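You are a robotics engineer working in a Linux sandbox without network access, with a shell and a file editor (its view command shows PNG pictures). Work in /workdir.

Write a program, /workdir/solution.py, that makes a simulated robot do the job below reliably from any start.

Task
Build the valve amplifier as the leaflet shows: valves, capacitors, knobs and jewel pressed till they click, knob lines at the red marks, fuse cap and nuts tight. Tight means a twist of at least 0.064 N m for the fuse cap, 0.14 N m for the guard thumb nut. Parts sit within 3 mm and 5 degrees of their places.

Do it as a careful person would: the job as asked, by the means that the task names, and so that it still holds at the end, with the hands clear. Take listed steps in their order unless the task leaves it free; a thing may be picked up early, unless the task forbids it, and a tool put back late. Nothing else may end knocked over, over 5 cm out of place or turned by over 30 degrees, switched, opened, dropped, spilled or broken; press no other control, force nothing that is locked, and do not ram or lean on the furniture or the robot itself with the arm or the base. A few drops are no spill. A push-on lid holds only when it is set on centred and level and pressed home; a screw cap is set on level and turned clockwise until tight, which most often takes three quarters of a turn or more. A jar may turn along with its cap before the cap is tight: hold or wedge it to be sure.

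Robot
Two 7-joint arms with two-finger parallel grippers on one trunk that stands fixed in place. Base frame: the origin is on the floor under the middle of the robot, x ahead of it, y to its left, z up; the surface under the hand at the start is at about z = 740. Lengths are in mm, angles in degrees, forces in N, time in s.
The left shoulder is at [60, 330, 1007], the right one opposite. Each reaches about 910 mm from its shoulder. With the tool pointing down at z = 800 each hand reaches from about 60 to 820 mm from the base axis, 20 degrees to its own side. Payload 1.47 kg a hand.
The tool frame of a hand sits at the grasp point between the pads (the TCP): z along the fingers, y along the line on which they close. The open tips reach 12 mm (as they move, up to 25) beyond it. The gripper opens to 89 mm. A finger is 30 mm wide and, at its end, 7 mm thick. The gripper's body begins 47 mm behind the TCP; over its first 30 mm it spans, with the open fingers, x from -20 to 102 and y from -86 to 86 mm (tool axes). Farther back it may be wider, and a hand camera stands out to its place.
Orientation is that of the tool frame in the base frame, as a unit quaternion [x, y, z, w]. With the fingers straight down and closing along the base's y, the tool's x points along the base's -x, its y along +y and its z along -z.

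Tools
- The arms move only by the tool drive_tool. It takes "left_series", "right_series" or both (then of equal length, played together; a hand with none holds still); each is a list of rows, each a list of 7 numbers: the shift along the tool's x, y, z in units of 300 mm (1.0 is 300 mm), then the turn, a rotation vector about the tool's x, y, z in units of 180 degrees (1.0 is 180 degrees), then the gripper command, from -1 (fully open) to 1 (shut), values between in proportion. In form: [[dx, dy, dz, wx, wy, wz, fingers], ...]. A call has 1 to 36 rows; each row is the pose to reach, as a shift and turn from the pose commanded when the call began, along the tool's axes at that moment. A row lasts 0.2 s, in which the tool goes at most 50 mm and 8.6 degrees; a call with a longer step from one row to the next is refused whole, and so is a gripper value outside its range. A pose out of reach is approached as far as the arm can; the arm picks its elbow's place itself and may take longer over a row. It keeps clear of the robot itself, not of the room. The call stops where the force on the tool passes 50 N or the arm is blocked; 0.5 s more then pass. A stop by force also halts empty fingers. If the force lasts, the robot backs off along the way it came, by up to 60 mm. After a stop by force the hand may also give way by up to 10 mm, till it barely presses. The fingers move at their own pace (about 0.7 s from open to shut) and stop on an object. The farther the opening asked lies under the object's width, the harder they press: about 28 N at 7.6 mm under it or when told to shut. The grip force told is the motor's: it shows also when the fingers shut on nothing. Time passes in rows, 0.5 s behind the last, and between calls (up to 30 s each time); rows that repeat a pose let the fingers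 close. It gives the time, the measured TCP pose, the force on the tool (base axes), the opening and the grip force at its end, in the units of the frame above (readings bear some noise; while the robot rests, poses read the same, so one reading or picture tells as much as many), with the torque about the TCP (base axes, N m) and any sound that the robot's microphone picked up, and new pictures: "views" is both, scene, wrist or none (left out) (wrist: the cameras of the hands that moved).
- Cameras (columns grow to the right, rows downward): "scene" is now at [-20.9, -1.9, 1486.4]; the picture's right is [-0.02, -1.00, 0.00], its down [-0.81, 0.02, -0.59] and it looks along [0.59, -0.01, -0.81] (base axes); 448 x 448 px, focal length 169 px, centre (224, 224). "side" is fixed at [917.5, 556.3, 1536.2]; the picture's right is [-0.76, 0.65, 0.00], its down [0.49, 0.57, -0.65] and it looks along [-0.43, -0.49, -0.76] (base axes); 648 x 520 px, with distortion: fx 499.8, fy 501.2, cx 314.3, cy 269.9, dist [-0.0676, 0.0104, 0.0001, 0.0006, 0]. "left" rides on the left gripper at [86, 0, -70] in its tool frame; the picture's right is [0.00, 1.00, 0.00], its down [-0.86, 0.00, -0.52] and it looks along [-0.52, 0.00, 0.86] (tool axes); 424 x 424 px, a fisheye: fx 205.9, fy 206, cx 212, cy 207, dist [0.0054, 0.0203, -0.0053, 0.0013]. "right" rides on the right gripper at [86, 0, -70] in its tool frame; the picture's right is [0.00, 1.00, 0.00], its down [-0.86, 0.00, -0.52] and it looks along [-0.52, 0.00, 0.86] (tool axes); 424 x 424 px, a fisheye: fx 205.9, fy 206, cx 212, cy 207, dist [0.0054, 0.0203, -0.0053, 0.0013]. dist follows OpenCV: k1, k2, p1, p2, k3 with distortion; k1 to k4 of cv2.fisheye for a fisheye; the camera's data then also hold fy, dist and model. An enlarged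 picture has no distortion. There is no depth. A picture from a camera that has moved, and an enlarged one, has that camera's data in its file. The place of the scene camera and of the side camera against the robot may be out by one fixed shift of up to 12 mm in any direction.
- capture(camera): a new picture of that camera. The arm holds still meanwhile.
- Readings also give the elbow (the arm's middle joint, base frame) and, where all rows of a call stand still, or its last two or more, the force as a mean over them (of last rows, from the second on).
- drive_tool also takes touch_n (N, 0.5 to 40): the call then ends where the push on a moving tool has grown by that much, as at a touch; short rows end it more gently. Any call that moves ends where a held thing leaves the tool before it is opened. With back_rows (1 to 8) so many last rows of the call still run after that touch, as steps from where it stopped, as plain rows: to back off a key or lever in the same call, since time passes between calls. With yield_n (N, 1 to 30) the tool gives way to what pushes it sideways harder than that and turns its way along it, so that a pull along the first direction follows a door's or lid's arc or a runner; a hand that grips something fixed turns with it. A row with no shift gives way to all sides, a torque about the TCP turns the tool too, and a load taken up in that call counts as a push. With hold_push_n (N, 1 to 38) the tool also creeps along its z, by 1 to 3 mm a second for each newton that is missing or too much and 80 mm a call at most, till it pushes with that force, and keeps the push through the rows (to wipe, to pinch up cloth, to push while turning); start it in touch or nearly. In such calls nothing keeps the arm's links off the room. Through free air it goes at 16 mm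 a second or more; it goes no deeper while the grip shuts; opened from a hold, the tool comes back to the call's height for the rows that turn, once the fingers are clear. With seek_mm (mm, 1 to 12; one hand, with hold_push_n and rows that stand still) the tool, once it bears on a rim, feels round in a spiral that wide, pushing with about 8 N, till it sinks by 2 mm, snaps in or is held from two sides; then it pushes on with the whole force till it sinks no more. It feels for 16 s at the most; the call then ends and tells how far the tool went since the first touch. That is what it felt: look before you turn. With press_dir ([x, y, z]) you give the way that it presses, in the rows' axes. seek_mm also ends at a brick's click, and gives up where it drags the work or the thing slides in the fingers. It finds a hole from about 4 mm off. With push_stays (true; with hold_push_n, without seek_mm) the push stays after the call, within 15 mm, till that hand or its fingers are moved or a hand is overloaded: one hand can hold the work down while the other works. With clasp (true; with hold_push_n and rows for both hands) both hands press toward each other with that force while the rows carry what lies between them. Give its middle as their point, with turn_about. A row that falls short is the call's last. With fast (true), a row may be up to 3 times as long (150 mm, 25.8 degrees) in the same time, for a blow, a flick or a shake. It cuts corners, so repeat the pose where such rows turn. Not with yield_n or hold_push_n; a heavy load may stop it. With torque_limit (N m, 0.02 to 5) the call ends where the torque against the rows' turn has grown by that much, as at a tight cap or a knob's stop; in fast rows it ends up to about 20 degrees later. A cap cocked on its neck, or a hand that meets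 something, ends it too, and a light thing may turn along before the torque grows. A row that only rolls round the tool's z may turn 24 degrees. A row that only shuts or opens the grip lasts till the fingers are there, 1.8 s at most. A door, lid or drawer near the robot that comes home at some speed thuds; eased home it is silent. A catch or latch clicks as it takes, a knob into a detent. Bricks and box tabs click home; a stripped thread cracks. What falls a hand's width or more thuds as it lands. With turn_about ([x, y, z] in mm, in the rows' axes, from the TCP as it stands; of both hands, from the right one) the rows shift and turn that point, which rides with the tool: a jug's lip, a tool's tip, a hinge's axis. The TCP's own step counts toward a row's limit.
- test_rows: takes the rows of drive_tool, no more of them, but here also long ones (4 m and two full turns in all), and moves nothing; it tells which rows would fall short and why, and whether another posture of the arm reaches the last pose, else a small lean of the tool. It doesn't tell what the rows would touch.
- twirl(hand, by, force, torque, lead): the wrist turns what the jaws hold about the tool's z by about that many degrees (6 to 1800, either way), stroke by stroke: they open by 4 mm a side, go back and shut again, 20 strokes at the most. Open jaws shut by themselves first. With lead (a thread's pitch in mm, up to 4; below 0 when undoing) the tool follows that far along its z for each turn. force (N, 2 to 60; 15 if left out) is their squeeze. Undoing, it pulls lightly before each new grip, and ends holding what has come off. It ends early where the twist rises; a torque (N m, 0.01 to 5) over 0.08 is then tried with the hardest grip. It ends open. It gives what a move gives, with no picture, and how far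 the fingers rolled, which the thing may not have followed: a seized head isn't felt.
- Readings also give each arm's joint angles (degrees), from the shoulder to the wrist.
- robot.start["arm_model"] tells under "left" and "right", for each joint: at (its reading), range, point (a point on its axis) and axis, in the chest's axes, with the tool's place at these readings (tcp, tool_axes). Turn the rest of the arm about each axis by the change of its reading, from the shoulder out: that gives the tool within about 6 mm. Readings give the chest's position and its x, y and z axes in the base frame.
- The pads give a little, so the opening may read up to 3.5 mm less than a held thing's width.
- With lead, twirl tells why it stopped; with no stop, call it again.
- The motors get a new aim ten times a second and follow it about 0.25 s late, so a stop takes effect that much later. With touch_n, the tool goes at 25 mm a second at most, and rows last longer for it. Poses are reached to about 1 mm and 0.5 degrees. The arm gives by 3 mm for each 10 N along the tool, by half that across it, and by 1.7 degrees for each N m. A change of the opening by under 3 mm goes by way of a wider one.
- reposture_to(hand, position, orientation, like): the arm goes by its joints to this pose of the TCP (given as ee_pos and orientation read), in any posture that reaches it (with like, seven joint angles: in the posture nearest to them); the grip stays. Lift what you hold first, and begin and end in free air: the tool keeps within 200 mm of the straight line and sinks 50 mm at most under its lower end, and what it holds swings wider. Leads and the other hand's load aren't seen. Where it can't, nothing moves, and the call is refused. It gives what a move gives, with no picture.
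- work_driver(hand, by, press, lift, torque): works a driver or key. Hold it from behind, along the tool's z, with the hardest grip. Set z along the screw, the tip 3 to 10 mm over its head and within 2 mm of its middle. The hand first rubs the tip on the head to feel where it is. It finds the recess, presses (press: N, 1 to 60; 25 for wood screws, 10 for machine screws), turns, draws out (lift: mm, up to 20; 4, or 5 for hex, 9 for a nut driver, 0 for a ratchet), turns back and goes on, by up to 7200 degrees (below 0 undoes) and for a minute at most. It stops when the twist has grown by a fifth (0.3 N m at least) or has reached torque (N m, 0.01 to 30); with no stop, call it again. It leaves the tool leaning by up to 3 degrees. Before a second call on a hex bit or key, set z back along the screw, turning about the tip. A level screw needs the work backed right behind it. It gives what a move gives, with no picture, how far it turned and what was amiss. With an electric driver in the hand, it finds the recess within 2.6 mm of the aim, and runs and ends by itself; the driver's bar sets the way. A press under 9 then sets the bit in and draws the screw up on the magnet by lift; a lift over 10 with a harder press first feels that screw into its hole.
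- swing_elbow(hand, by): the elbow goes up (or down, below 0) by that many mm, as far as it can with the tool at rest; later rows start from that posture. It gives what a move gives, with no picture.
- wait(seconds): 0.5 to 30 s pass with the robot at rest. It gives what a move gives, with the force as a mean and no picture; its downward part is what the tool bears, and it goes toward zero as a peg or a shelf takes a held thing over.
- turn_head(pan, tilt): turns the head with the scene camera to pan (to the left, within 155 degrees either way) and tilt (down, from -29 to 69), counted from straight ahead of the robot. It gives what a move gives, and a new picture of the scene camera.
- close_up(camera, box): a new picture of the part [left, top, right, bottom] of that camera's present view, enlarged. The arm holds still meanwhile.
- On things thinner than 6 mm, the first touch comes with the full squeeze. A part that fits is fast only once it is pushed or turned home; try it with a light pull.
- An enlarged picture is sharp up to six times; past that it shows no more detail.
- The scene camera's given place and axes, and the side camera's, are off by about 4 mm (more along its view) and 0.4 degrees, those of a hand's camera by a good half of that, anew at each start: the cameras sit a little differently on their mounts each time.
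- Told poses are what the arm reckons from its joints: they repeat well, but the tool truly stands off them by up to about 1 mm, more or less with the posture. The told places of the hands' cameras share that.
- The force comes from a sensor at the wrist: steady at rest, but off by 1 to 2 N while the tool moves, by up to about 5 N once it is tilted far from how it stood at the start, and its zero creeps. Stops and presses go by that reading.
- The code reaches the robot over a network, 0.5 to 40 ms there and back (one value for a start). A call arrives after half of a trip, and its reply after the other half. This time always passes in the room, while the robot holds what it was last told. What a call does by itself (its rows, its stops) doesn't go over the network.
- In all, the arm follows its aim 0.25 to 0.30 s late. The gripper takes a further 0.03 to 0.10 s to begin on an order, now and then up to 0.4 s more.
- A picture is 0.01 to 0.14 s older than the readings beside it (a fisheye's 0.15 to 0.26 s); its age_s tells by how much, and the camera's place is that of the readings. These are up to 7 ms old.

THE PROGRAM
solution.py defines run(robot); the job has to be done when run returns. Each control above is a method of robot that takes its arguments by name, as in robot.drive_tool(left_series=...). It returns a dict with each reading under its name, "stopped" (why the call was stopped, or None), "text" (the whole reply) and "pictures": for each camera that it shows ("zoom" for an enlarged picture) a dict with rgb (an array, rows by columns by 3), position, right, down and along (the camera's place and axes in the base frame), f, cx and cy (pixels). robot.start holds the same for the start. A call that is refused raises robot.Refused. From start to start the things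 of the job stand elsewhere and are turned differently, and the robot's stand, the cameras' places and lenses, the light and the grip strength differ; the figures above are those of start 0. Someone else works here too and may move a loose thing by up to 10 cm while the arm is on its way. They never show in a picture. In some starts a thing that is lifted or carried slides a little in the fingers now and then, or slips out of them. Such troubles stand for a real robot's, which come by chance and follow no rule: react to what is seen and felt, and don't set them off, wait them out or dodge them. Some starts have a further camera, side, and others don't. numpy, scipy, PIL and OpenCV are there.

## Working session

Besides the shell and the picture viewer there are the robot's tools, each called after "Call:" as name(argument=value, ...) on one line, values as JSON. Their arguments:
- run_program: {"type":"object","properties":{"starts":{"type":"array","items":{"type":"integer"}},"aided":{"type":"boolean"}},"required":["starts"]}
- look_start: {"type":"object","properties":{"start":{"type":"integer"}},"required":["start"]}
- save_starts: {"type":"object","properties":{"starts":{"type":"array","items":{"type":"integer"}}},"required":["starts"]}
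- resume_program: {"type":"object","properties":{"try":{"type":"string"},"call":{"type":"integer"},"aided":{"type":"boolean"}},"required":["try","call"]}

Start 0 reads:
clock: 0.0
left_ee_pos: [437.8, 151.5, 1026.5]
left_orientation: [0.0, 1.0, 0.001, 0.001]
left_contact_force: [0.0, 0.0, 0.0]
left_moment: [0.0, 0.0, 0.0]
left_grip_width: 88.8
left_gripper_force: 0.0
left_joint angles: [40.0, -12.1, -13.3, 119.6, -3.0, 72.2, -152.1]
left_elbow: [58.9, 347.0, 1303.9]
right_ee_pos: [460.0, -246.2, 1022.3]
right_orientation: [-0.001, 1.0, 0.001, 0.001]
right_contact_force: [0.0, 0.0, 0.0]
right_moment: [0.0, 0.0, 0.0]
right_grip_width: 88.8
right_gripper_force: 0.1
right_joint angles: [92.9, -40.0, -62.5, 119.6, -35.0, 83.0, -138.1]
right_elbow: [114.9, -497.1, 1247.1]
chest position: [0.1, -0.1, 1007.0]
chest axes: [[1.0, 0.0004, 0.0], [-0.0004, 1.0, 0.0], [0.0, 0.0, 1.0]]
head pan, tilt: [-1.3, 53.8]
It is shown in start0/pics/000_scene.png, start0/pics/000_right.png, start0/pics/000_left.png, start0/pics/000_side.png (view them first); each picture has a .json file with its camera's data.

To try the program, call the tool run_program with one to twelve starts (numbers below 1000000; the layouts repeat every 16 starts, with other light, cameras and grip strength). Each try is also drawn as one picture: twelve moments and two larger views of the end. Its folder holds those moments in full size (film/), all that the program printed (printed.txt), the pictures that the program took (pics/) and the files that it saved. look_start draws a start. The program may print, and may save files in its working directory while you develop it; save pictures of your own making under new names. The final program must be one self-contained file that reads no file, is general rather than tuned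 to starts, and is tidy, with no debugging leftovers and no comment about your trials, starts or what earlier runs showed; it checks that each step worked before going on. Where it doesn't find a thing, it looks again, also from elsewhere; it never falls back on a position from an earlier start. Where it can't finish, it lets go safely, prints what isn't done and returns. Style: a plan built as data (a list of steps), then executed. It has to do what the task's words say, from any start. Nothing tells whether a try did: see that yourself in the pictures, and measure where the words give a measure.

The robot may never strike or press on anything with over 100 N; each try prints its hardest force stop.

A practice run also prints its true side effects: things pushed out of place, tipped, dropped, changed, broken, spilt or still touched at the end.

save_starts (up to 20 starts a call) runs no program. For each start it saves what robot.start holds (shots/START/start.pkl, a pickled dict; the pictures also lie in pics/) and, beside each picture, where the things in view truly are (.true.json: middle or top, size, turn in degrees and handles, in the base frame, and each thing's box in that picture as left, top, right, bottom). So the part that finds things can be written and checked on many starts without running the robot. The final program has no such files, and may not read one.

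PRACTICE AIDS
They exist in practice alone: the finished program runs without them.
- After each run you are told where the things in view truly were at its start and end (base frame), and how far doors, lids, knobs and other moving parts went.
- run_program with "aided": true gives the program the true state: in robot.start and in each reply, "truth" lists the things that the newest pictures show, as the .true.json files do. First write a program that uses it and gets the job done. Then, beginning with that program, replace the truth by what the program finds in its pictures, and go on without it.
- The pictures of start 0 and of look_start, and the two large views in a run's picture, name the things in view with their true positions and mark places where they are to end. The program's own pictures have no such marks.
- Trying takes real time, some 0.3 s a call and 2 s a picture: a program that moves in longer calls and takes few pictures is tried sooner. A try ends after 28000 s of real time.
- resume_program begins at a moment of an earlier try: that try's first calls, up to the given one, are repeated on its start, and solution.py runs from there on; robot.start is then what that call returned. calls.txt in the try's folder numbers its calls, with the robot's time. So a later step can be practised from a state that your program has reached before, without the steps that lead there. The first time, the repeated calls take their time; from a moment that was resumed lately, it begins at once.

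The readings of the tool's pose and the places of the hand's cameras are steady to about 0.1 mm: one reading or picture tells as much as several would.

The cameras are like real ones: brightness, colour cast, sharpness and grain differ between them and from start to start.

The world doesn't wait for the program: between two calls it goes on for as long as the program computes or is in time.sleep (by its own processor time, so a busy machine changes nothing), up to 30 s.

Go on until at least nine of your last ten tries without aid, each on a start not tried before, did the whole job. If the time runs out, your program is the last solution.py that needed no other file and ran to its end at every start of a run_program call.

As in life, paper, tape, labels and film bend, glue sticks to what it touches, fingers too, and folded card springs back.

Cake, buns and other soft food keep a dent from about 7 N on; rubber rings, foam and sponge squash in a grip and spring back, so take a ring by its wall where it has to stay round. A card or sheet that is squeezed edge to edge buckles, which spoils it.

```bash
cd /workdir; ls -laR . | head -50; for f in start0/pics/*.json; do echo $f; cat $f; echo; done; nproc; free -g; python3 -V
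```

```text
.:
total 16
drwxr-xr-x  4 agent agent 4096 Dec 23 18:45 .
drwxr-xr-x 22 root  root  4096 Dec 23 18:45 ..
drwxr-xr-x  2 agent agent 4096 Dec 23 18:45 pics
drwxr-xr-x  3 agent agent 4096 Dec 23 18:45 start0

./pics:
total 8
drwxr-xr-x 2 agent agent 4096 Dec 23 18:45 .
drwxr-xr-x 4 agent agent 4096 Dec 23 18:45 ..

./start0:
total 12
drwxr-xr-x 3 agent agent 4096 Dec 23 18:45 .
drwxr-xr-x 4 agent agent 4096 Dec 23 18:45 ..
drwxr-xr-x 2 agent agent 4096 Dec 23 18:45 pics

./start0/pics:
total 1324
drwxr-xr-x 2 agent agent   4096 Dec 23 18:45 .
drwxr-xr-x 3 agent agent   4096 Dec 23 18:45 ..
-rw-r--r-- 1 agent agent    270 Jan  1  1970 000_left.json
-rw-r--r-- 1 agent agent 289965 Jan  1  1970 000_left.png
-rw-r--r-- 1 agent agent    270 Jan  1  1970 000_right.json
-rw-r--r-- 1 agent agent 278669 Jan  1  1970 000_right.png
-rw-r--r-- 1 agent agent    195 Jan  1  1970 000_scene.json
-rw-r--r-- 1 agent agent 233461 Jan  1  1970 000_scene.png
-rw-r--r-- 1 agent agent    274 Jan  1  1970 000_side.json
-rw-r--r-- 1 agent agent 521906 Jan  1  1970 000_side.png
start0/pics/000_left.json
{"position": [351.5, 151.2, 1097.6], "right": [-0.0002, 1.0, 0.0008], "down": [0.8545, -0.0002, 0.5194], "along": [0.5194, 0.0008, -0.8545], "f": 205.9, "cx": 212.0, "cy": 207.0, "fy": 206.0, "dist": [0.0054, 0.0203, -0.0053, 0.0013], "model": "fisheye", "age_s": 0.215}
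start0/pics/000_right.json
{"position": [373.9, -245.9, 1092.1], "right": [-0.0015, 1.0, 0.0018], "down": [0.8548, 0.0003, 0.5189], "along": [0.5189, 0.0023, -0.8548], "f": 205.9, "cx": 212.0, "cy": 207.0, "fy": 206.0, "dist": [0.0054, 0.0203, -0.0053, 0.0013], "model": "fisheye", "age_s": 0.233}
start0/pics/000_scene.json
{"position": [-20.9, -1.9, 1486.4], "right": [-0.0226, -0.9997, 0.0], "down": [-0.807, 0.0182, -0.5902], "along": [0.5901, -0.0133, -0.8072], "f": 168.7, "cx": 224.0, "cy": 224.0, "age_s": 0.044}
start0/pics/000_side.json
{"position": [917.5, 556.3, 1536.2], "right": [-0.7577, 0.6526, 0.0], "down": [0.4945, 0.5742, -0.6525], "along": [-0.4258, -0.4944, -0.7578], "f": 499.8, "cx": 314.3, "cy": 269.9, "fy": 501.2, "dist": [-0.0676, 0.0104, 0.0001, 0.0006, 0], "model": "radial", "age_s": 0.081}
2
               total        used        free      shared  buff/cache   available
Mem:               3           0           3           0           0           3
Swap:              0           0           0
Python 3.13.15
```

View /workdir/start0/pics/000_scene.png

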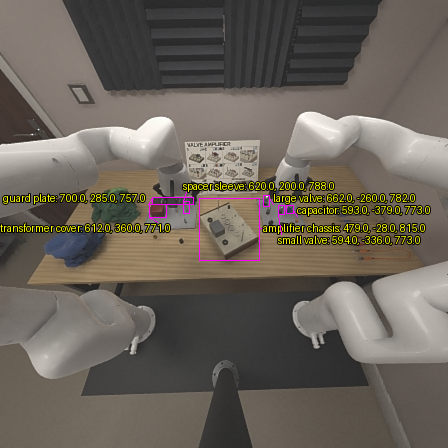

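View /workdir/start0/pics/000_right.png

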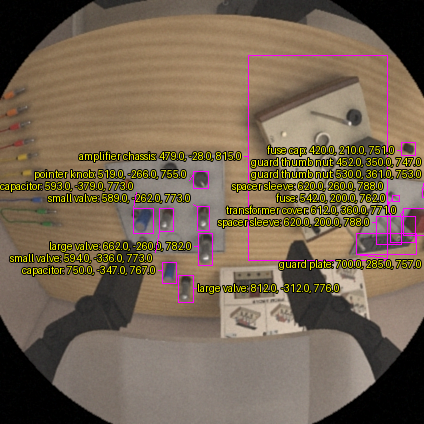

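View /workdir/start0/pics/000_left.png

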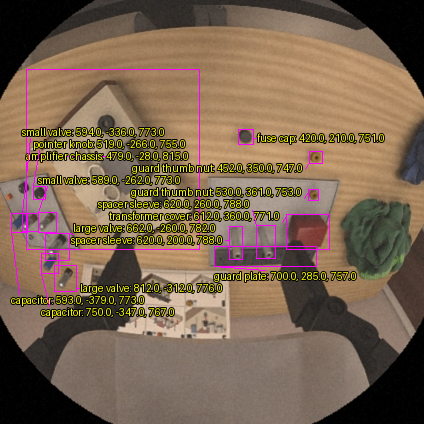

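View /workdir/start0/pics/000_side.png

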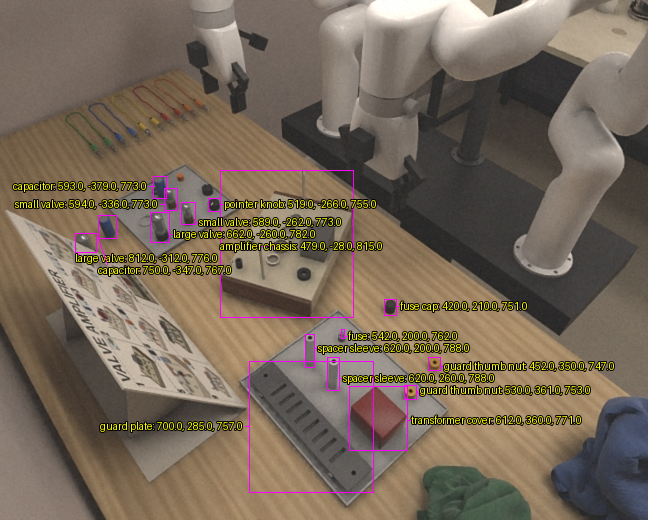

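Call:
save_starts(starts=[0,1,2,3,4,5,6,7,8,9,10,11,12,13,14,15])

```text
shots/0: start.pkl, pics/000_scene.true.json, pics/000_right.true.json, pics/000_left.true.json, pics/000_side.true.json
shots/1: start.pkl, pics/000_scene.true.json, pics/000_right.true.json, pics/000_left.true.json, pics/000_side.true.json
shots/2: start.pkl, pics/000_scene.true.json, pics/000_right.true.json, pics/000_left.true.json, pics/000_side.true.json
shots/3: start.pkl, pics/000_scene.true.json, pics/000_right.true.json, pics/000_left.true.json, pics/000_side.true.json
shots/4: start.pkl, pics/000_scene.true.json, pics/000_right.true.json, pics/000_left.true.json, pics/000_side.true.json
shots/5: start.pkl, pics/000_scene.true.json, pics/000_right.true.json, pics/000_left.true.json, pics/000_side.true.json
shots/6: start.pkl, pics/000_scene.true.json, pics/000_right.true.json, pics/000_left.true.json, pics/000_side.true.json
shots/7: start.pkl, pics/000_scene.true.json, pics/000_right.true.json, pics/000_left.true.json, pics/000_side.true.json
shots/8: start.pkl, pics/000_scene.true.json, pics/000_right.true.json, pics/000_left.true.json, pics/000_side.true.json
shots/9: start.pkl, pics/000_scene.true.json, pics/000_right.true.json, pics/000_left.true.json, pics/000_side.true.json
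shots/10: start.pkl, pics/000_scene.true.json, pics/000_right.true.json, pics/000_left.true.json, pics/000_side.true.json
shots/11: start.pkl, pics/000_scene.true.json, pics/000_right.true.json, pics/000_left.true.json, pics/000_side.true.json
shots/12: start.pkl, pics/000_scene.true.json, pics/000_right.true.json, pics/000_left.true.json, pics/000_side.true.json
shots/13: start.pkl, pics/000_scene.true.json, pics/000_right.true.json, pics/000_left.true.json, pics/000_side.true.json
shots/14: start.pkl, pics/000_scene.true.json, pics/000_right.true.json, pics/000_left.true.json, pics/000_side.true.json
shots/15: start.pkl, pics/000_scene.true.json, pics/000_right.true.json, pics/000_left.true.json, pics/000_side.true.json
```

```bash
cd /workdir; ls -R shots | head -40; cat shots/0/pics/*scene*.true.json; python3 -c "import cv2, scipy, numpy; print(cv2.__version__, scipy.__version__, numpy.__version__)"; pip list 2>/dev/null
```

```text
shots:
0
1
10
11
12
13
14
15
2
3
4
5
6
7
8
9

shots/0:
pics
start.pkl

shots/0/pics:
000_left.json
000_left.png
000_left.true.json
000_right.json
000_right.png
000_right.true.json
000_scene.json
000_scene.png
000_scene.true.json
000_side.json
000_side.png
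000_side.true.json

shots/1:
pics
start.pkl

{"time_s": 0.0, "things": [{"name": "amplifier chassis", "centre": [479.0, -28.0, 815.0], "size": [280.0, 190.0, 150.0], "yaw": 29.0, "tilt": 0, "foot_top_z": [740.0, 890.0], "box": [199, 198, 259, 260]}, {"name": "guard plate", "centre": [700.0, 285.0, 757.0], "size": [254.0, 54.0, 4.0], "yaw": -90.0, "tilt": 0, "foot_top_z": [755.0, 759.0], "box": [152, 197, 193, 204]}, {"name": "transformer cover", "centre": [612.0, 360.0, 771.0], "size": [72.0, 58.0, 50.0], "yaw": -90.0, "tilt": 0, "foot_top_z": [746.0, 796.0], "box": [149, 204, 166, 217]}, {"name": "fuse", "centre": [542.0, 200.0, 762.0], "size": [6.0, 6.0, 32.0], "yaw": -90.0, "tilt": 0, "foot_top_z": [746.0, 778.0]}, {"name": "spacer sleeve", "centre": [620.0, 260.0, 788.0], "size": [16.0, 16.0, 85.0], "yaw": -90.0, "tilt": 0, "foot_top_z": [746.0, 831.0]}, {"name": "spacer sleeve", "centre": [620.0, 200.0, 788.0], "size": [16.0, 16.0, 85.0], "yaw": -90.0, "tilt": 0, "foot_top_z": [746.0, 831.0], "box": [183, 201, 189, 213]}, {"name": "fuse cap", "centre": [420.0, 210.0, 751.0], "size": [21.0, 21.0, 22.0], "yaw": 145.0, "tilt": 0, "foot_top_z": [740.0, 762.0]}, {"name": "guard thumb nut", "centre": [530.0, 361.0, 753.0], "size": [20.0, 20.0, 14.0], "yaw": -24.0, "tilt": 0, "foot_top_z": [746.0, 760.0]}, {"name": "guard thumb nut", "centre": [452.0, 350.0, 747.0], "size": [20.0, 20.0, 14.0], "yaw": -78.0, "tilt": 0, "foot_top_z": [740.0, 754.0]}, {"name": "large valve", "centre": [662.0, -260.0, 782.0], "size": [28.0, 32.0, 72.0], "yaw": -62.0, "tilt": 0, "foot_top_z": [746.0, 818.0], "box": [263, 195, 269, 206]}, {"name": "small valve", "centre": [589.0, -262.0, 773.0], "size": [21.0, 24.0, 55.0], "yaw": -107.0, "tilt": 0, "foot_top_z": [746.0, 801.0]}, {"name": "capacitor",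 "centre": [593.0, -379.0, 773.0], "size": [25.0, 25.0, 55.0], "yaw": 74.0, "tilt": 0, "foot_top_z": [746.0, 801.0], "box": [286, 205, 293, 213]}, {"name": "pointer knob", "centre": [519.0, -266.0, 755.0], "size": [26.0, 26.0, 18.0], "yaw": -57.0, "tilt": 0, "foot_top_z": [746.0, 764.0]}, {"name": "large valve", "centre": [812.0, -312.0, 776.0], "size": [28.0, 32.0, 72.0], "yaw": -162.0, "tilt": 0, "foot_top_z": [740.0, 812.0]}, {"name": "small valve", "centre": [594.0, -336.0, 773.0], "size": [21.0, 24.0, 55.0], "yaw": -32.0, "tilt": 0, "foot_top_z": [746.0, 801.0], "box": [278, 205, 284, 214]}, {"name": "capacitor", "centre": [750.0, -347.0, 767.0], "size": [25.0, 25.0, 55.0], "yaw": 61.0, "tilt": 0, "foot_top_z": [740.0, 795.0]}]}4.12.0 1.16.1 2.3.5
```

```bash
cd /workdir; cat > tools_dump.py <<'EOF'
import json,glob,pickle,numpy as np
for s in range(16):
    d=pickle.load(open(f'shots/{s}/start.pkl','rb'))
    things={}
    for f in sorted(glob.glob(f'shots/{s}/pics/*.true.json')):
        for t in json.load(open(f))['things']:
            things[(t['name'],tuple(t['centre']))]=t
    print('== start',s, list(d['pictures'].keys()), d['left_ee_pos'], d['right_ee_pos'])
    for k,t in sorted(things.items()):
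        print('  ',t['name'],t['centre'],t['size'],t['yaw'],t['tilt'],t['foot_top_z'],{a:b for a,b in t.items() if a not in('name','centre','size','yaw','tilt','foot_top_z','box')})
EOF
python3 tools_dump.py | head -150; python3 -c "
import pickle
d=pickle.load(open('/workdir/shots/0/start.pkl','rb'))
for k,v in d.items():
    if k!='pictures': print(k,':',v)
"
```

```text
== start 0 ['scene', 'right', 'left', 'side'] [437.8, 151.5, 1026.5] [460.0, -246.2, 1022.3]
   amplifier chassis [479.0, -28.0, 815.0] [280.0, 190.0, 150.0] 29.0 0 [740.0, 890.0] {}
   capacitor [593.0, -379.0, 773.0] [25.0, 25.0, 55.0] 74.0 0 [746.0, 801.0] {}
   capacitor [750.0, -347.0, 767.0] [25.0, 25.0, 55.0] 61.0 0 [740.0, 795.0] {}
   fuse [542.0, 200.0, 762.0] [6.0, 6.0, 32.0] -90.0 0 [746.0, 778.0] {}
   fuse cap [420.0, 210.0, 751.0] [21.0, 21.0, 22.0] 145.0 0 [740.0, 762.0] {}
   guard plate [700.0, 285.0, 757.0] [254.0, 54.0, 4.0] -90.0 0 [755.0, 759.0] {}
   guard thumb nut [452.0, 350.0, 747.0] [20.0, 20.0, 14.0] -78.0 0 [740.0, 754.0] {}
   guard thumb nut [530.0, 361.0, 753.0] [20.0, 20.0, 14.0] -24.0 0 [746.0, 760.0] {}
   large valve [662.0, -260.0, 782.0] [28.0, 32.0, 72.0] -62.0 0 [746.0, 818.0] {}
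   large valve [812.0, -312.0, 776.0] [28.0, 32.0, 72.0] -162.0 0 [740.0, 812.0] {}
   pointer knob [519.0, -266.0, 755.0] [26.0, 26.0, 18.0] -57.0 0 [746.0, 764.0] {}
   small valve [589.0, -262.0, 773.0] [21.0, 24.0, 55.0] -107.0 0 [746.0, 801.0] {}
   small valve [594.0, -336.0, 773.0] [21.0, 24.0, 55.0] -32.0 0 [746.0, 801.0] {}
   spacer sleeve [620.0, 200.0, 788.0] [16.0, 16.0, 85.0] -90.0 0 [746.0, 831.0] {}
   spacer sleeve [620.0, 260.0, 788.0] [16.0, 16.0, 85.0] -90.0 0 [746.0, 831.0] {}
   transformer cover [612.0, 360.0, 771.0] [72.0, 58.0, 50.0] -90.0 0 [746.0, 796.0] {}
== start 1 ['scene', 'right', 'left', 'side'] [403.5, 226.7, 1077.5] [448.2, -115.0, 1054.6]
   amplifier chassis [545.0, 20.0, 815.0] [280.0, 190.0, 150.0] -90.0 0 [740.0, 890.0] {}
   capacitor [609.0, -377.0, 773.0] [25.0, 25.0, 55.0] 149.0 0 [746.0, 801.0] {}
   capacitor [665.0, -354.0, 773.0] [25.0, 25.0, 55.0] -64.0 0 [746.0, 801.0] {}
   fuse [492.0, 250.0, 762.0] [6.0, 6.0, 32.0] -90.0 0 [746.0, 778.0] {}
   fuse cap [533.0, 351.0, 757.0] [21.0, 21.0, 22.0] 106.0 0 [746.0, 768.0] {}
   guard plate [650.0, 335.0, 757.0] [254.0, 54.0, 4.0] -90.0 0 [755.0, 759.0] {}
   guard thumb nut [364.0, 404.0, 747.0] [20.0, 20.0, 14.0] -171.0 0 [740.0, 754.0] {}
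   guard thumb nut [413.0, 363.0, 747.0] [20.0, 20.0, 14.0] 151.0 0 [740.0, 754.0] {}
   large valve [641.0, -294.0, 782.0] [28.0, 32.0, 72.0] -131.0 0 [746.0, 818.0] {}
   large valve [767.0, -287.0, 776.0] [28.0, 32.0, 72.0] 131.0 0 [740.0, 812.0] {}
   pointer knob [499.0, -221.0, 755.0] [26.0, 26.0, 18.0] -61.0 0 [746.0, 764.0] {}
   small valve [565.0, -148.0, 752.0] [21.0, 24.0, 55.0] 30.0 91 [737.0, 766.0] {}
   small valve [588.0, -327.0, 773.0] [21.0, 24.0, 55.0] -117.0 0 [746.0, 801.0] {}
   spacer sleeve [570.0, 250.0, 788.0] [16.0, 16.0, 85.0] -90.0 0 [746.0, 831.0] {}
   spacer sleeve [570.0, 310.0, 788.0] [16.0, 16.0, 85.0] -90.0 0 [746.0, 831.0] {}
   transformer cover [778.0, 318.0, 765.0] [72.0, 58.0, 50.0] -94.0 0 [740.0, 790.0] {}
== start 2 ['scene', 'right', 'left', 'side'] [381.2, 89.1, 1084.9] [423.4, -187.1, 1073.2]
   amplifier chassis [629.0, -79.0, 815.0] [280.0, 190.0, 150.0] 31.0 0 [740.0, 890.0] {}
   capacitor [641.0, -478.0, 773.0] [25.0, 25.0, 55.0] -62.0 0 [746.0, 801.0] {}
   capacitor [744.0, -446.0, 774.0] [25.0, 25.0, 55.0] -85.0 0 [746.0, 801.0] {}
   fuse [592.0, 150.0, 762.0] [6.0, 6.0, 32.0] -90.0 0 [746.0, 778.0] {}
   fuse cap [588.0, 259.0, 757.0] [21.0, 21.0, 22.0] -69.0 0 [746.0, 768.0] {}
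   guard plate [750.0, 235.0, 757.0] [254.0, 54.0, 4.0] -90.0 0 [755.0, 759.0] {}
   guard thumb nut [497.0, 306.0, 747.0] [20.0, 20.0, 14.0] 171.0 0 [740.0, 754.0] {}
   guard thumb nut [692.0, 404.0, 747.0] [20.0, 20.0, 14.0] -141.0 0 [740.0, 754.0] {}
   large valve [708.0, -355.0, 782.0] [28.0, 32.0, 72.0] -107.0 0 [746.0, 818.0] {}
   large valve [758.0, -323.0, 782.0] [28.0, 32.0, 72.0] 95.0 1 [746.0, 819.0] {}
   pointer knob [587.0, -316.0, 755.0] [26.0, 26.0, 18.0] -55.0 0 [746.0, 764.0] {}
   small valve [624.0, -371.0, 773.0] [21.0, 24.0, 55.0] 170.0 0 [746.0, 801.0] {}
   small valve [679.0, -291.0, 773.0] [21.0, 24.0, 55.0] 110.0 0 [746.0, 801.0] {}
   spacer sleeve [670.0, 150.0, 788.0] [16.0, 16.0, 85.0] -90.0 0 [746.0, 831.0] {}
   spacer sleeve [670.0, 210.0, 788.0] [16.0, 16.0, 85.0] -90.0 0 [746.0, 831.0] {}
   transformer cover [439.0, 205.0, 765.0] [72.0, 58.0, 50.0] -52.0 0 [740.0, 790.0] {}
== start 3 ['scene', 'right', 'left', 'side'] [456.8, 71.2, 1027.9] [397.9, -236.2, 1108.4]
   amplifier chassis [589.0, -117.0, 815.0] [280.0, 190.0, 150.0] 10.0 0 [740.0, 890.0] {}
   capacitor [598.0, -497.0, 773.0] [25.0, 25.0, 55.0] -11.0 0 [746.0, 801.0] {}
   capacitor [779.0, -460.0, 767.0] [25.0, 25.0, 55.0] 162.0 0 [740.0, 795.0] {}
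   fuse [565.0, 111.0, 762.0] [6.0, 6.0, 32.0] -86.0 0 [746.0, 778.0] {}
   fuse cap [390.0, 76.0, 751.0] [21.0, 21.0, 22.0] -145.0 0 [740.0, 762.0] {}
   guard plate [716.0, 208.0, 757.0] [254.0, 54.0, 4.0] -86.0 0 [755.0, 759.0] {}
   guard thumb nut [399.0, 345.0, 747.0] [20.0, 20.0, 14.0] -90.0 0 [740.0, 754.0] {}
   guard thumb nut [428.0, 301.0, 747.0] [20.0, 20.0, 14.0] 47.0 0 [740.0, 754.0] {}
   large valve [671.0, -451.0, 782.0] [28.0, 32.0, 72.0] 127.0 0 [746.0, 818.0] {}
   large valve [732.0, -273.0, 776.0] [28.0, 32.0, 72.0] 72.0 0 [740.0, 812.0] {}
   pointer knob [522.0, -345.0, 755.0] [26.0, 26.0, 18.0] -24.0 0 [746.0, 764.0] {}
   small valve [583.0, -437.0, 773.0] [21.0, 24.0, 55.0] -91.0 0 [746.0, 801.0] {}
   small valve [647.0, -281.0, 767.0] [21.0, 24.0, 55.0] 67.0 0 [740.0, 795.0] {}
   spacer sleeve [639.0, 177.0, 788.0] [16.0, 16.0, 85.0] -86.0 0 [746.0, 831.0] {}
   spacer sleeve [643.0, 117.0, 788.0] [16.0, 16.0, 85.0] -86.0 0 [746.0, 831.0] {}
   transformer cover [630.0, 255.0, 771.0] [72.0, 58.0, 50.0] 15.0 0 [746.0, 796.0] {}
== start 4 ['scene', 'right', 'left', 'side'] [434.0, 160.9, 1030.0] [354.7, -601.4, 1088.7]
   amplifier chassis [557.0, -19.0, 815.0] [280.0, 190.0, 150.0] -26.0 0 [740.0, 890.0] {}
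   capacitor [725.0, -410.0, 774.0] [25.0, 25.0, 55.0] -87.0 0 [746.0, 801.0] {}
   capacitor [896.0, -407.0, 767.0] [25.0, 25.0, 55.0] -25.0 0 [740.0, 795.0] {}
   fuse cap [540.0, 260.0, 751.0] [21.0, 21.0, 22.0] -19.0 0 [740.0, 762.0] {}
   guard plate [800.0, 285.0, 757.0] [254.0, 54.0, 4.0] -90.0 0 [755.0, 759.0] {}
   guard thumb nut [449.0, 384.0, 747.0] [20.0, 20.0, 14.0] 41.0 0 [740.0, 754.0] {}
   guard thumb nut [589.0, 497.0, 747.0] [20.0, 20.0, 14.0] 76.0 0 [740.0, 754.0] {}
   large valve [794.0, -95.0, 776.0] [28.0, 32.0, 72.0] -137.0 0 [740.0, 812.0] {}
   large valve [937.0, -311.0, 776.0] [28.0, 32.0, 72.0] 4.0 0 [740.0, 812.0] {}
   pointer knob [645.0, -270.0, 755.0] [26.0, 26.0, 18.0] -57.0 0 [746.0, 764.0] {}
   pointer knob [672.0, -322.0, 755.0] [26.0, 26.0, 18.0] 16.0 0 [746.0, 764.0] {}
   small valve [688.0, -242.0, 773.0] [21.0, 24.0, 55.0] -71.0 0 [746.0, 801.0] {}
   small valve [720.0, -339.0, 773.0] [21.0, 24.0, 55.0] -32.0 0 [746.0, 801.0] {}
   spacer sleeve [720.0, 200.0, 788.0] [16.0, 16.0, 85.0] -90.0 0 [746.0, 831.0] {}
   spacer sleeve [720.0, 260.0, 788.0] [16.0, 16.0, 85.0] -90.0 0 [746.0, 831.0] {}
   transformer cover [712.0, 360.0, 771.0] [72.0, 58.0, 50.0] -90.0 0 [746.0, 796.0] {}
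== start 5 ['scene', 'right', 'left', 'side'] [450.3, 108.0, 1050.8] [399.0, -234.8, 1102.6]
   amplifier chassis [697.0, -74.0, 815.0] [280.0, 190.0, 150.0] 8.0 0 [740.0, 890.0] {}
   capacitor [686.0, -422.0, 773.0] [25.0, 25.0, 55.0] -137.0 0 [746.0, 801.0] {}
   capacitor [814.0, -462.0, 773.0] [25.0, 25.0, 55.0] 120.0 0 [746.0, 801.0] {}
   fuse [666.0, 149.0, 762.0] [6.0, 6.0, 32.0] -88.0 0 [746.0, 778.0] {}
   fuse cap [708.0, 249.0, 757.0] [21.0, 21.0, 22.0] -107.0 0 [746.0, 768.0] {}
   guard plate [821.0, 241.0, 757.0] [254.0, 54.0, 4.0] -88.0 0 [755.0, 759.0] {}
   guard thumb nut [572.0, 260.0, 747.0] [20.0, 20.0, 14.0] 22.0 0 [740.0, 754.0] {}
   guard thumb nut [633.0, 362.0, 753.0] [20.0, 20.0, 14.0] 6.0 0 [746.0, 760.0] {}
   large valve [862.0, -288.0, 776.0] [28.0, 32.0, 72.0] -1.0 0 [740.0, 812.0] {}
   large valve [889.0, -382.0, 776.0] [28.0, 32.0, 72.0] -56.0 0 [740.0, 812.0] {}
   pointer knob [662.0, -284.0, 755.0] [26.0, 26.0, 18.0] 85.0 0 [746.0, 764.0] {}
   small valve [709.0, -375.0, 773.0] [21.0, 24.0, 55.0] -35.0 0 [746.0, 801.0] {}
   small valve [717.0, -247.0, 767.0] [21.0, 24.0, 55.0] -34.0 0 [740.0, 795.0] {}
   spacer sleeve [742.0, 212.0, 788.0] [16.0, 16.0, 85.0] -88.0 0 [746.0, 831.0] {}
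   spacer sleeve [744.0, 152.0, 788.0] [16.0, 16.0, 85.0] -88.0 0 [746.0, 831.0] {}
   transformer cover [729.0, 328.0, 771.0] [72.0, 58.0, 50.0] 71.0 0 [746.0, 796.0] {}
== start 6 ['scene', 'right', 'left', 'side'] [420.3, 194.0, 1029.7] [416.0, -203.6, 1047.2]
   amplifier chassis [557.0, -34.0, 815.0] [280.0, 190.0, 150.0] -67.0 0 [740.0, 890.0] {}
   capacitor [640.0, -395.0, 773.0] [25.0, 25.0, 55.0] -94.0 0 [746.0, 801.0] {}
   capacitor [765.0, -404.0, 767.0] [25.0, 25.0, 55.0] -164.0 0 [740.0, 795.0] {}
   fuse cap [406.0, 341.0, 751.0] [21.0, 21.0, 22.0] 54.0 0 [740.0, 762.0] {}
   guard plate [700.0, 285.0, 757.0] [254.0, 54.0, 4.0] -90.0 0 [755.0, 759.0] {}
   guard thumb nut [520.0, 355.0, 753.0] [20.0, 20.0, 14.0] -72.0 0 [746.0, 760.0] {}
   guard thumb nut [659.0, 470.0, 747.0] [20.0, 20.0, 14.0] -84.0 0 [740.0, 754.0] {}
   large valve [737.0, -172.0, 776.0] [28.0, 32.0, 72.0] 40.0 0 [740.0, 812.0] {}
   large valve [783.0, -310.0, 755.0] [28.0, 32.0, 72.0] -66.0 91 [737.0, 774.0] {}
   pointer knob [550.0, -297.0, 755.0] [26.0, 26.0, 18.0] 79.0 0 [746.0, 764.0] {}
   pointer knob [551.0, -233.0, 755.0] [26.0, 26.0, 18.0] -169.0 0 [746.0, 764.0] {}
   small valve [600.0, -244.0, 773.0] [21.0, 24.0, 55.0] 112.0 0 [746.0, 801.0] {}
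   small valve [642.0, -346.0, 773.0] [21.0, 24.0, 55.0] -91.0 0 [746.0, 801.0] {}
   spacer sleeve [620.0, 200.0, 788.0] [16.0, 16.0, 85.0] -90.0 0 [746.0, 831.0] {}
   spacer sleeve [620.0, 260.0, 788.0] [16.0, 16.0, 85.0] -90.0 0 [746.0, 831.0] {}
   transformer cover [612.0, 360.0, 771.0] [72.0, 58.0, 50.0] -90.0 0 [746.0, 796.0] {}
== start 7 ['scene', 'right', 'left', 'side'] [415.0, 205.0, 1068.2] [366.7, -137.8, 1082.1]
   amplifier chassis [559.0, -42.0, 815.0] [280.0, 190.0, 150.0] 179.0 0 [740.0, 890.0] {}
   capacitor [659.0, -435.0, 773.0] [25.0, 25.0, 55.0] 67.0 0 [746.0, 801.0] {}
   capacitor [843.0, -402.0, 752.0] [25.0, 25.0, 55.0] 95.0 90 [735.0, 769.0] {}
   fuse [611.0, 201.0, 762.0] [6.0, 6.0, 32.0] -90.0 0 [746.0, 778.0] {}
   fuse cap [496.0, 281.0, 751.0] [21.0, 21.0, 22.0] 75.0 0 [740.0, 762.0] {}
   guard plate [769.0, 286.0, 757.0] [254.0, 54.0, 4.0] -90.0 0 [755.0, 759.0] {}
   guard thumb nut [441.0, 405.0, 747.0] [20.0, 20.0, 14.0] 37.0 0 [740.0, 754.0] {}
   guard thumb nut [518.0, 346.0, 747.0] [20.0, 20.0, 14.0] -155.0 0 [740.0, 754.0] {}
   large valve [755.0, -344.0, 782.0] [28.0, 32.0, 72.0] -126.0 0 [746.0, 818.0] {}
   large valve [800.0, -129.0, 776.0] [28.0, 32.0, 72.0] 9.0 0 [740.0, 812.0] {}
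   pointer knob [627.0, -194.0, 749.0] [26.0, 26.0, 18.0] 146.0 0 [740.0, 758.0] {}
   small valve [684.0, -351.0, 773.0] [21.0, 24.0, 55.0] -31.0 0 [746.0, 801.0] {}
   small valve [700.0, -198.0, 767.0] [21.0, 24.0, 55.0] -20.0 0 [740.0, 795.0] {}
   spacer sleeve [689.0, 201.0, 788.0] [16.0, 16.0, 85.0] -90.0 0 [746.0, 831.0] {}
   spacer sleeve [689.0, 261.0, 788.0] [16.0, 16.0, 85.0] -90.0 0 [746.0, 831.0] {}
   transformer cover [471.0, 173.0, 765.0] [72.0, 58.0, 50.0] 132.0 0 [740.0, 790.0] {}
== start 8 ['scene', 'right', 'left', 'side'] [412.6, 210.6, 1034.5] [433.2, -161.8, 1061.2]
   amplifier chassis [495.0, 30.0, 815.0] [280.0, 190.0, 150.0] -161.0 0 [740.0, 890.0] {}
   capacitor [579.0, -329.0, 773.0] [25.0, 25.0, 55.0] 36.0 0 [746.0, 801.0] {}
   capacitor [725.0, -362.0, 773.0] [25.0, 25.0, 55.0] -74.0 0 [746.0, 801.0] {}
   fuse [542.0, 250.0, 762.0] [6.0, 6.0, 32.0] -90.0 0 [746.0, 778.0] {}
   fuse cap [400.0, 268.0, 751.0] [21.0, 21.0, 22.0] 2.0 0 [740.0, 762.0] {}
   guard plate [700.0, 335.0, 757.0] [254.0, 54.0, 4.0] -90.0 0 [755.0, 759.0] {}
   guard thumb nut [330.0, 369.0, 747.0] [20.0, 20.0, 14.0] -51.0 0 [740.0, 754.0] {}
   guard thumb nut [482.0, 328.0, 747.0] [20.0, 20.0, 14.0] 118.0 0 [740.0, 754.0] {}
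   large valve [691.0, -279.0, 782.0] [28.0, 32.0, 72.0] -130.0 0 [746.0, 818.0] {}
   large valve [767.0, -288.0, 776.0] [28.0, 32.0, 72.0] -28.0 0 [740.0, 812.0] {}
   pointer knob [536.0, -192.0, 755.0] [26.0, 26.0, 18.0] -149.0 0 [746.0, 764.0] {}
   small valve [621.0, -181.0, 773.0] [21.0, 24.0, 55.0] 59.0 0 [746.0, 801.0] {}
   small valve [630.0, -303.0, 773.0] [21.0, 24.0, 55.0] -71.0 0 [746.0, 801.0] {}
stopped : None
text : clock: 0.0
left_ee_pos: [437.8, 151.5, 1026.5]
left_orientation: [0.0, 1.0, 0.001, 0.001]
left_contact_force: [0.0, 0.0, 0.0]
left_moment: [0.0, 0.0, 0.0]
left_grip_width: 88.8
left_gripper_force: 0.0
left_joint angles: [40.0, -12.1, -13.3, 119.6, -3.0, 72.2, -152.1]
left_elbow: [58.9, 347.0, 1303.9]
right_ee_pos: [460.0, -246.2, 1022.3]
right_orientation: [-0.001, 1.0, 0.001, 0.001]
right_contact_force: [0.0, 0.0, 0.0]
right_moment: [0.0, 0.0, 0.0]
right_grip_width: 88.8
right_gripper_force: 0.1
right_joint angles: [92.9, -40.0, -62.5, 119.6, -35.0, 83.0, -138.1]
right_elbow: [114.9, -497.1, 1247.1]
chest position: [0.1, -0.1, 1007.0]
chest axes: [[1.0, 0.0004, 0.0], [-0.0004, 1.0, 0.0], [0.0, 0.0, 1.0]]
head pan, tilt: [-1.3, 53.8]
clock : 0.0
left_ee_pos : [437.8, 151.5, 1026.5]
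left_orientation : [0.0, 1.0, 0.001, 0.001]
left_contact_force : [0.0, 0.0, 0.0]
left_moment : [0.0, 0.0, 0.0]
left_grip_width : 88.8
left_gripper_force : 0.0
left_joint angles : [40.0, -12.1, -13.3, 119.6, -3.0, 72.2, -152.1]
left_elbow : [58.9, 347.0, 1303.9]
right_ee_pos : [460.0, -246.2, 1022.3]
right_orientation : [-0.001, 1.0, 0.001, 0.001]
right_contact_force : [0.0, 0.0, 0.0]
right_moment : [0.0, 0.0, 0.0]
right_grip_width : 88.8
right_gripper_force : 0.1
right_joint angles : [92.9, -40.0, -62.5, 119.6, -35.0, 83.0, -138.1]
right_elbow : [114.9, -497.1, 1247.1]
chest position : [0.1, -0.1, 1007.0]
chest axes : [[1.0, 0.0004, 0.0], [-0.0004, 1.0, 0.0], [0.0, 0.0, 1.0]]
head pan, tilt : [-1.3, 53.8]
arm_model : {'left': {'at': [39.97, -12.08, -13.31, 119.57, -2.99, 72.17, -152.14], 'range': [[-175.0, 175.0], [-116.0, 118.0], [-175.0, 175.0], [-3.0, 181.0], [-175.0, 175.0], [-95.0, 178.0], [-175.0, 175.0]], 'point': [[60.0, 330.0, 0.0], [60.0, 330.0, 0.0], [13.0, 369.4, 286.5], [59.1, 346.5, 297.2], [370.2, 186.7, 266.3], [370.2, 186.7, 266.3], [437.6, 151.3, 169.4]], 'axis': [[0.0, 0.0, -1.0], [0.6424, 0.7664, 0.0], [0.1603, -0.1344, -0.9779], [0.4526, 0.8904, -0.0482], [-0.8421, 0.4445, 0.3054], [0.4673, 0.8841, 0.0016], [-0.0015, -0.001, 1.0]], 'slides': [False, False, False, False, False, False, False], 'tcp': [437.8, 151.5, 19.6], 'tool_axes': [[-1.0, -0.0001, -0.0015], [-0.0001, 1.0, 0.001], [0.0015, 0.001, -1.0]]}, 'right': {'at': [92.93, -40.02, -62.46, 119.63, -35.01, 82.99, -138.08], 'range': [[-175.0, 175.0], [-116.0, 118.0], [-175.0, 175.0], [-3.0, 181.0], [-175.0, 175.0], [-95.0, 178.0], [-175.0, 175.0]], 'point': [[60.0, -330.0, 0.0], [60.0, -330.0, 0.0], [69.6, -518.2, 224.4], [115.2, -497.2, 240.0], [403.3, -297.7, 261.8], [403.3, -297.7, 261.8], [459.9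, -246.7, 165.0]], 'axis': [[0.0, 0.0, 1.0], [-0.9987, -0.0511, 0.0], [0.0329, -0.6422, 0.7659], [-0.4964, 0.6546, 0.5702], [0.7378, 0.6642, -0.1202], [-0.669, 0.7433, 0.0007], [0.0009, 0.0018, -1.0]], 'slides': [False, False, False, False, False, False, False], 'tcp': [460.0, -246.4, 15.2], 'tool_axes': [[-1.0, -0.0012, -0.0009], [-0.0012, 1.0, 0.0018], [0.0009, 0.0018, -1.0]]}}
```

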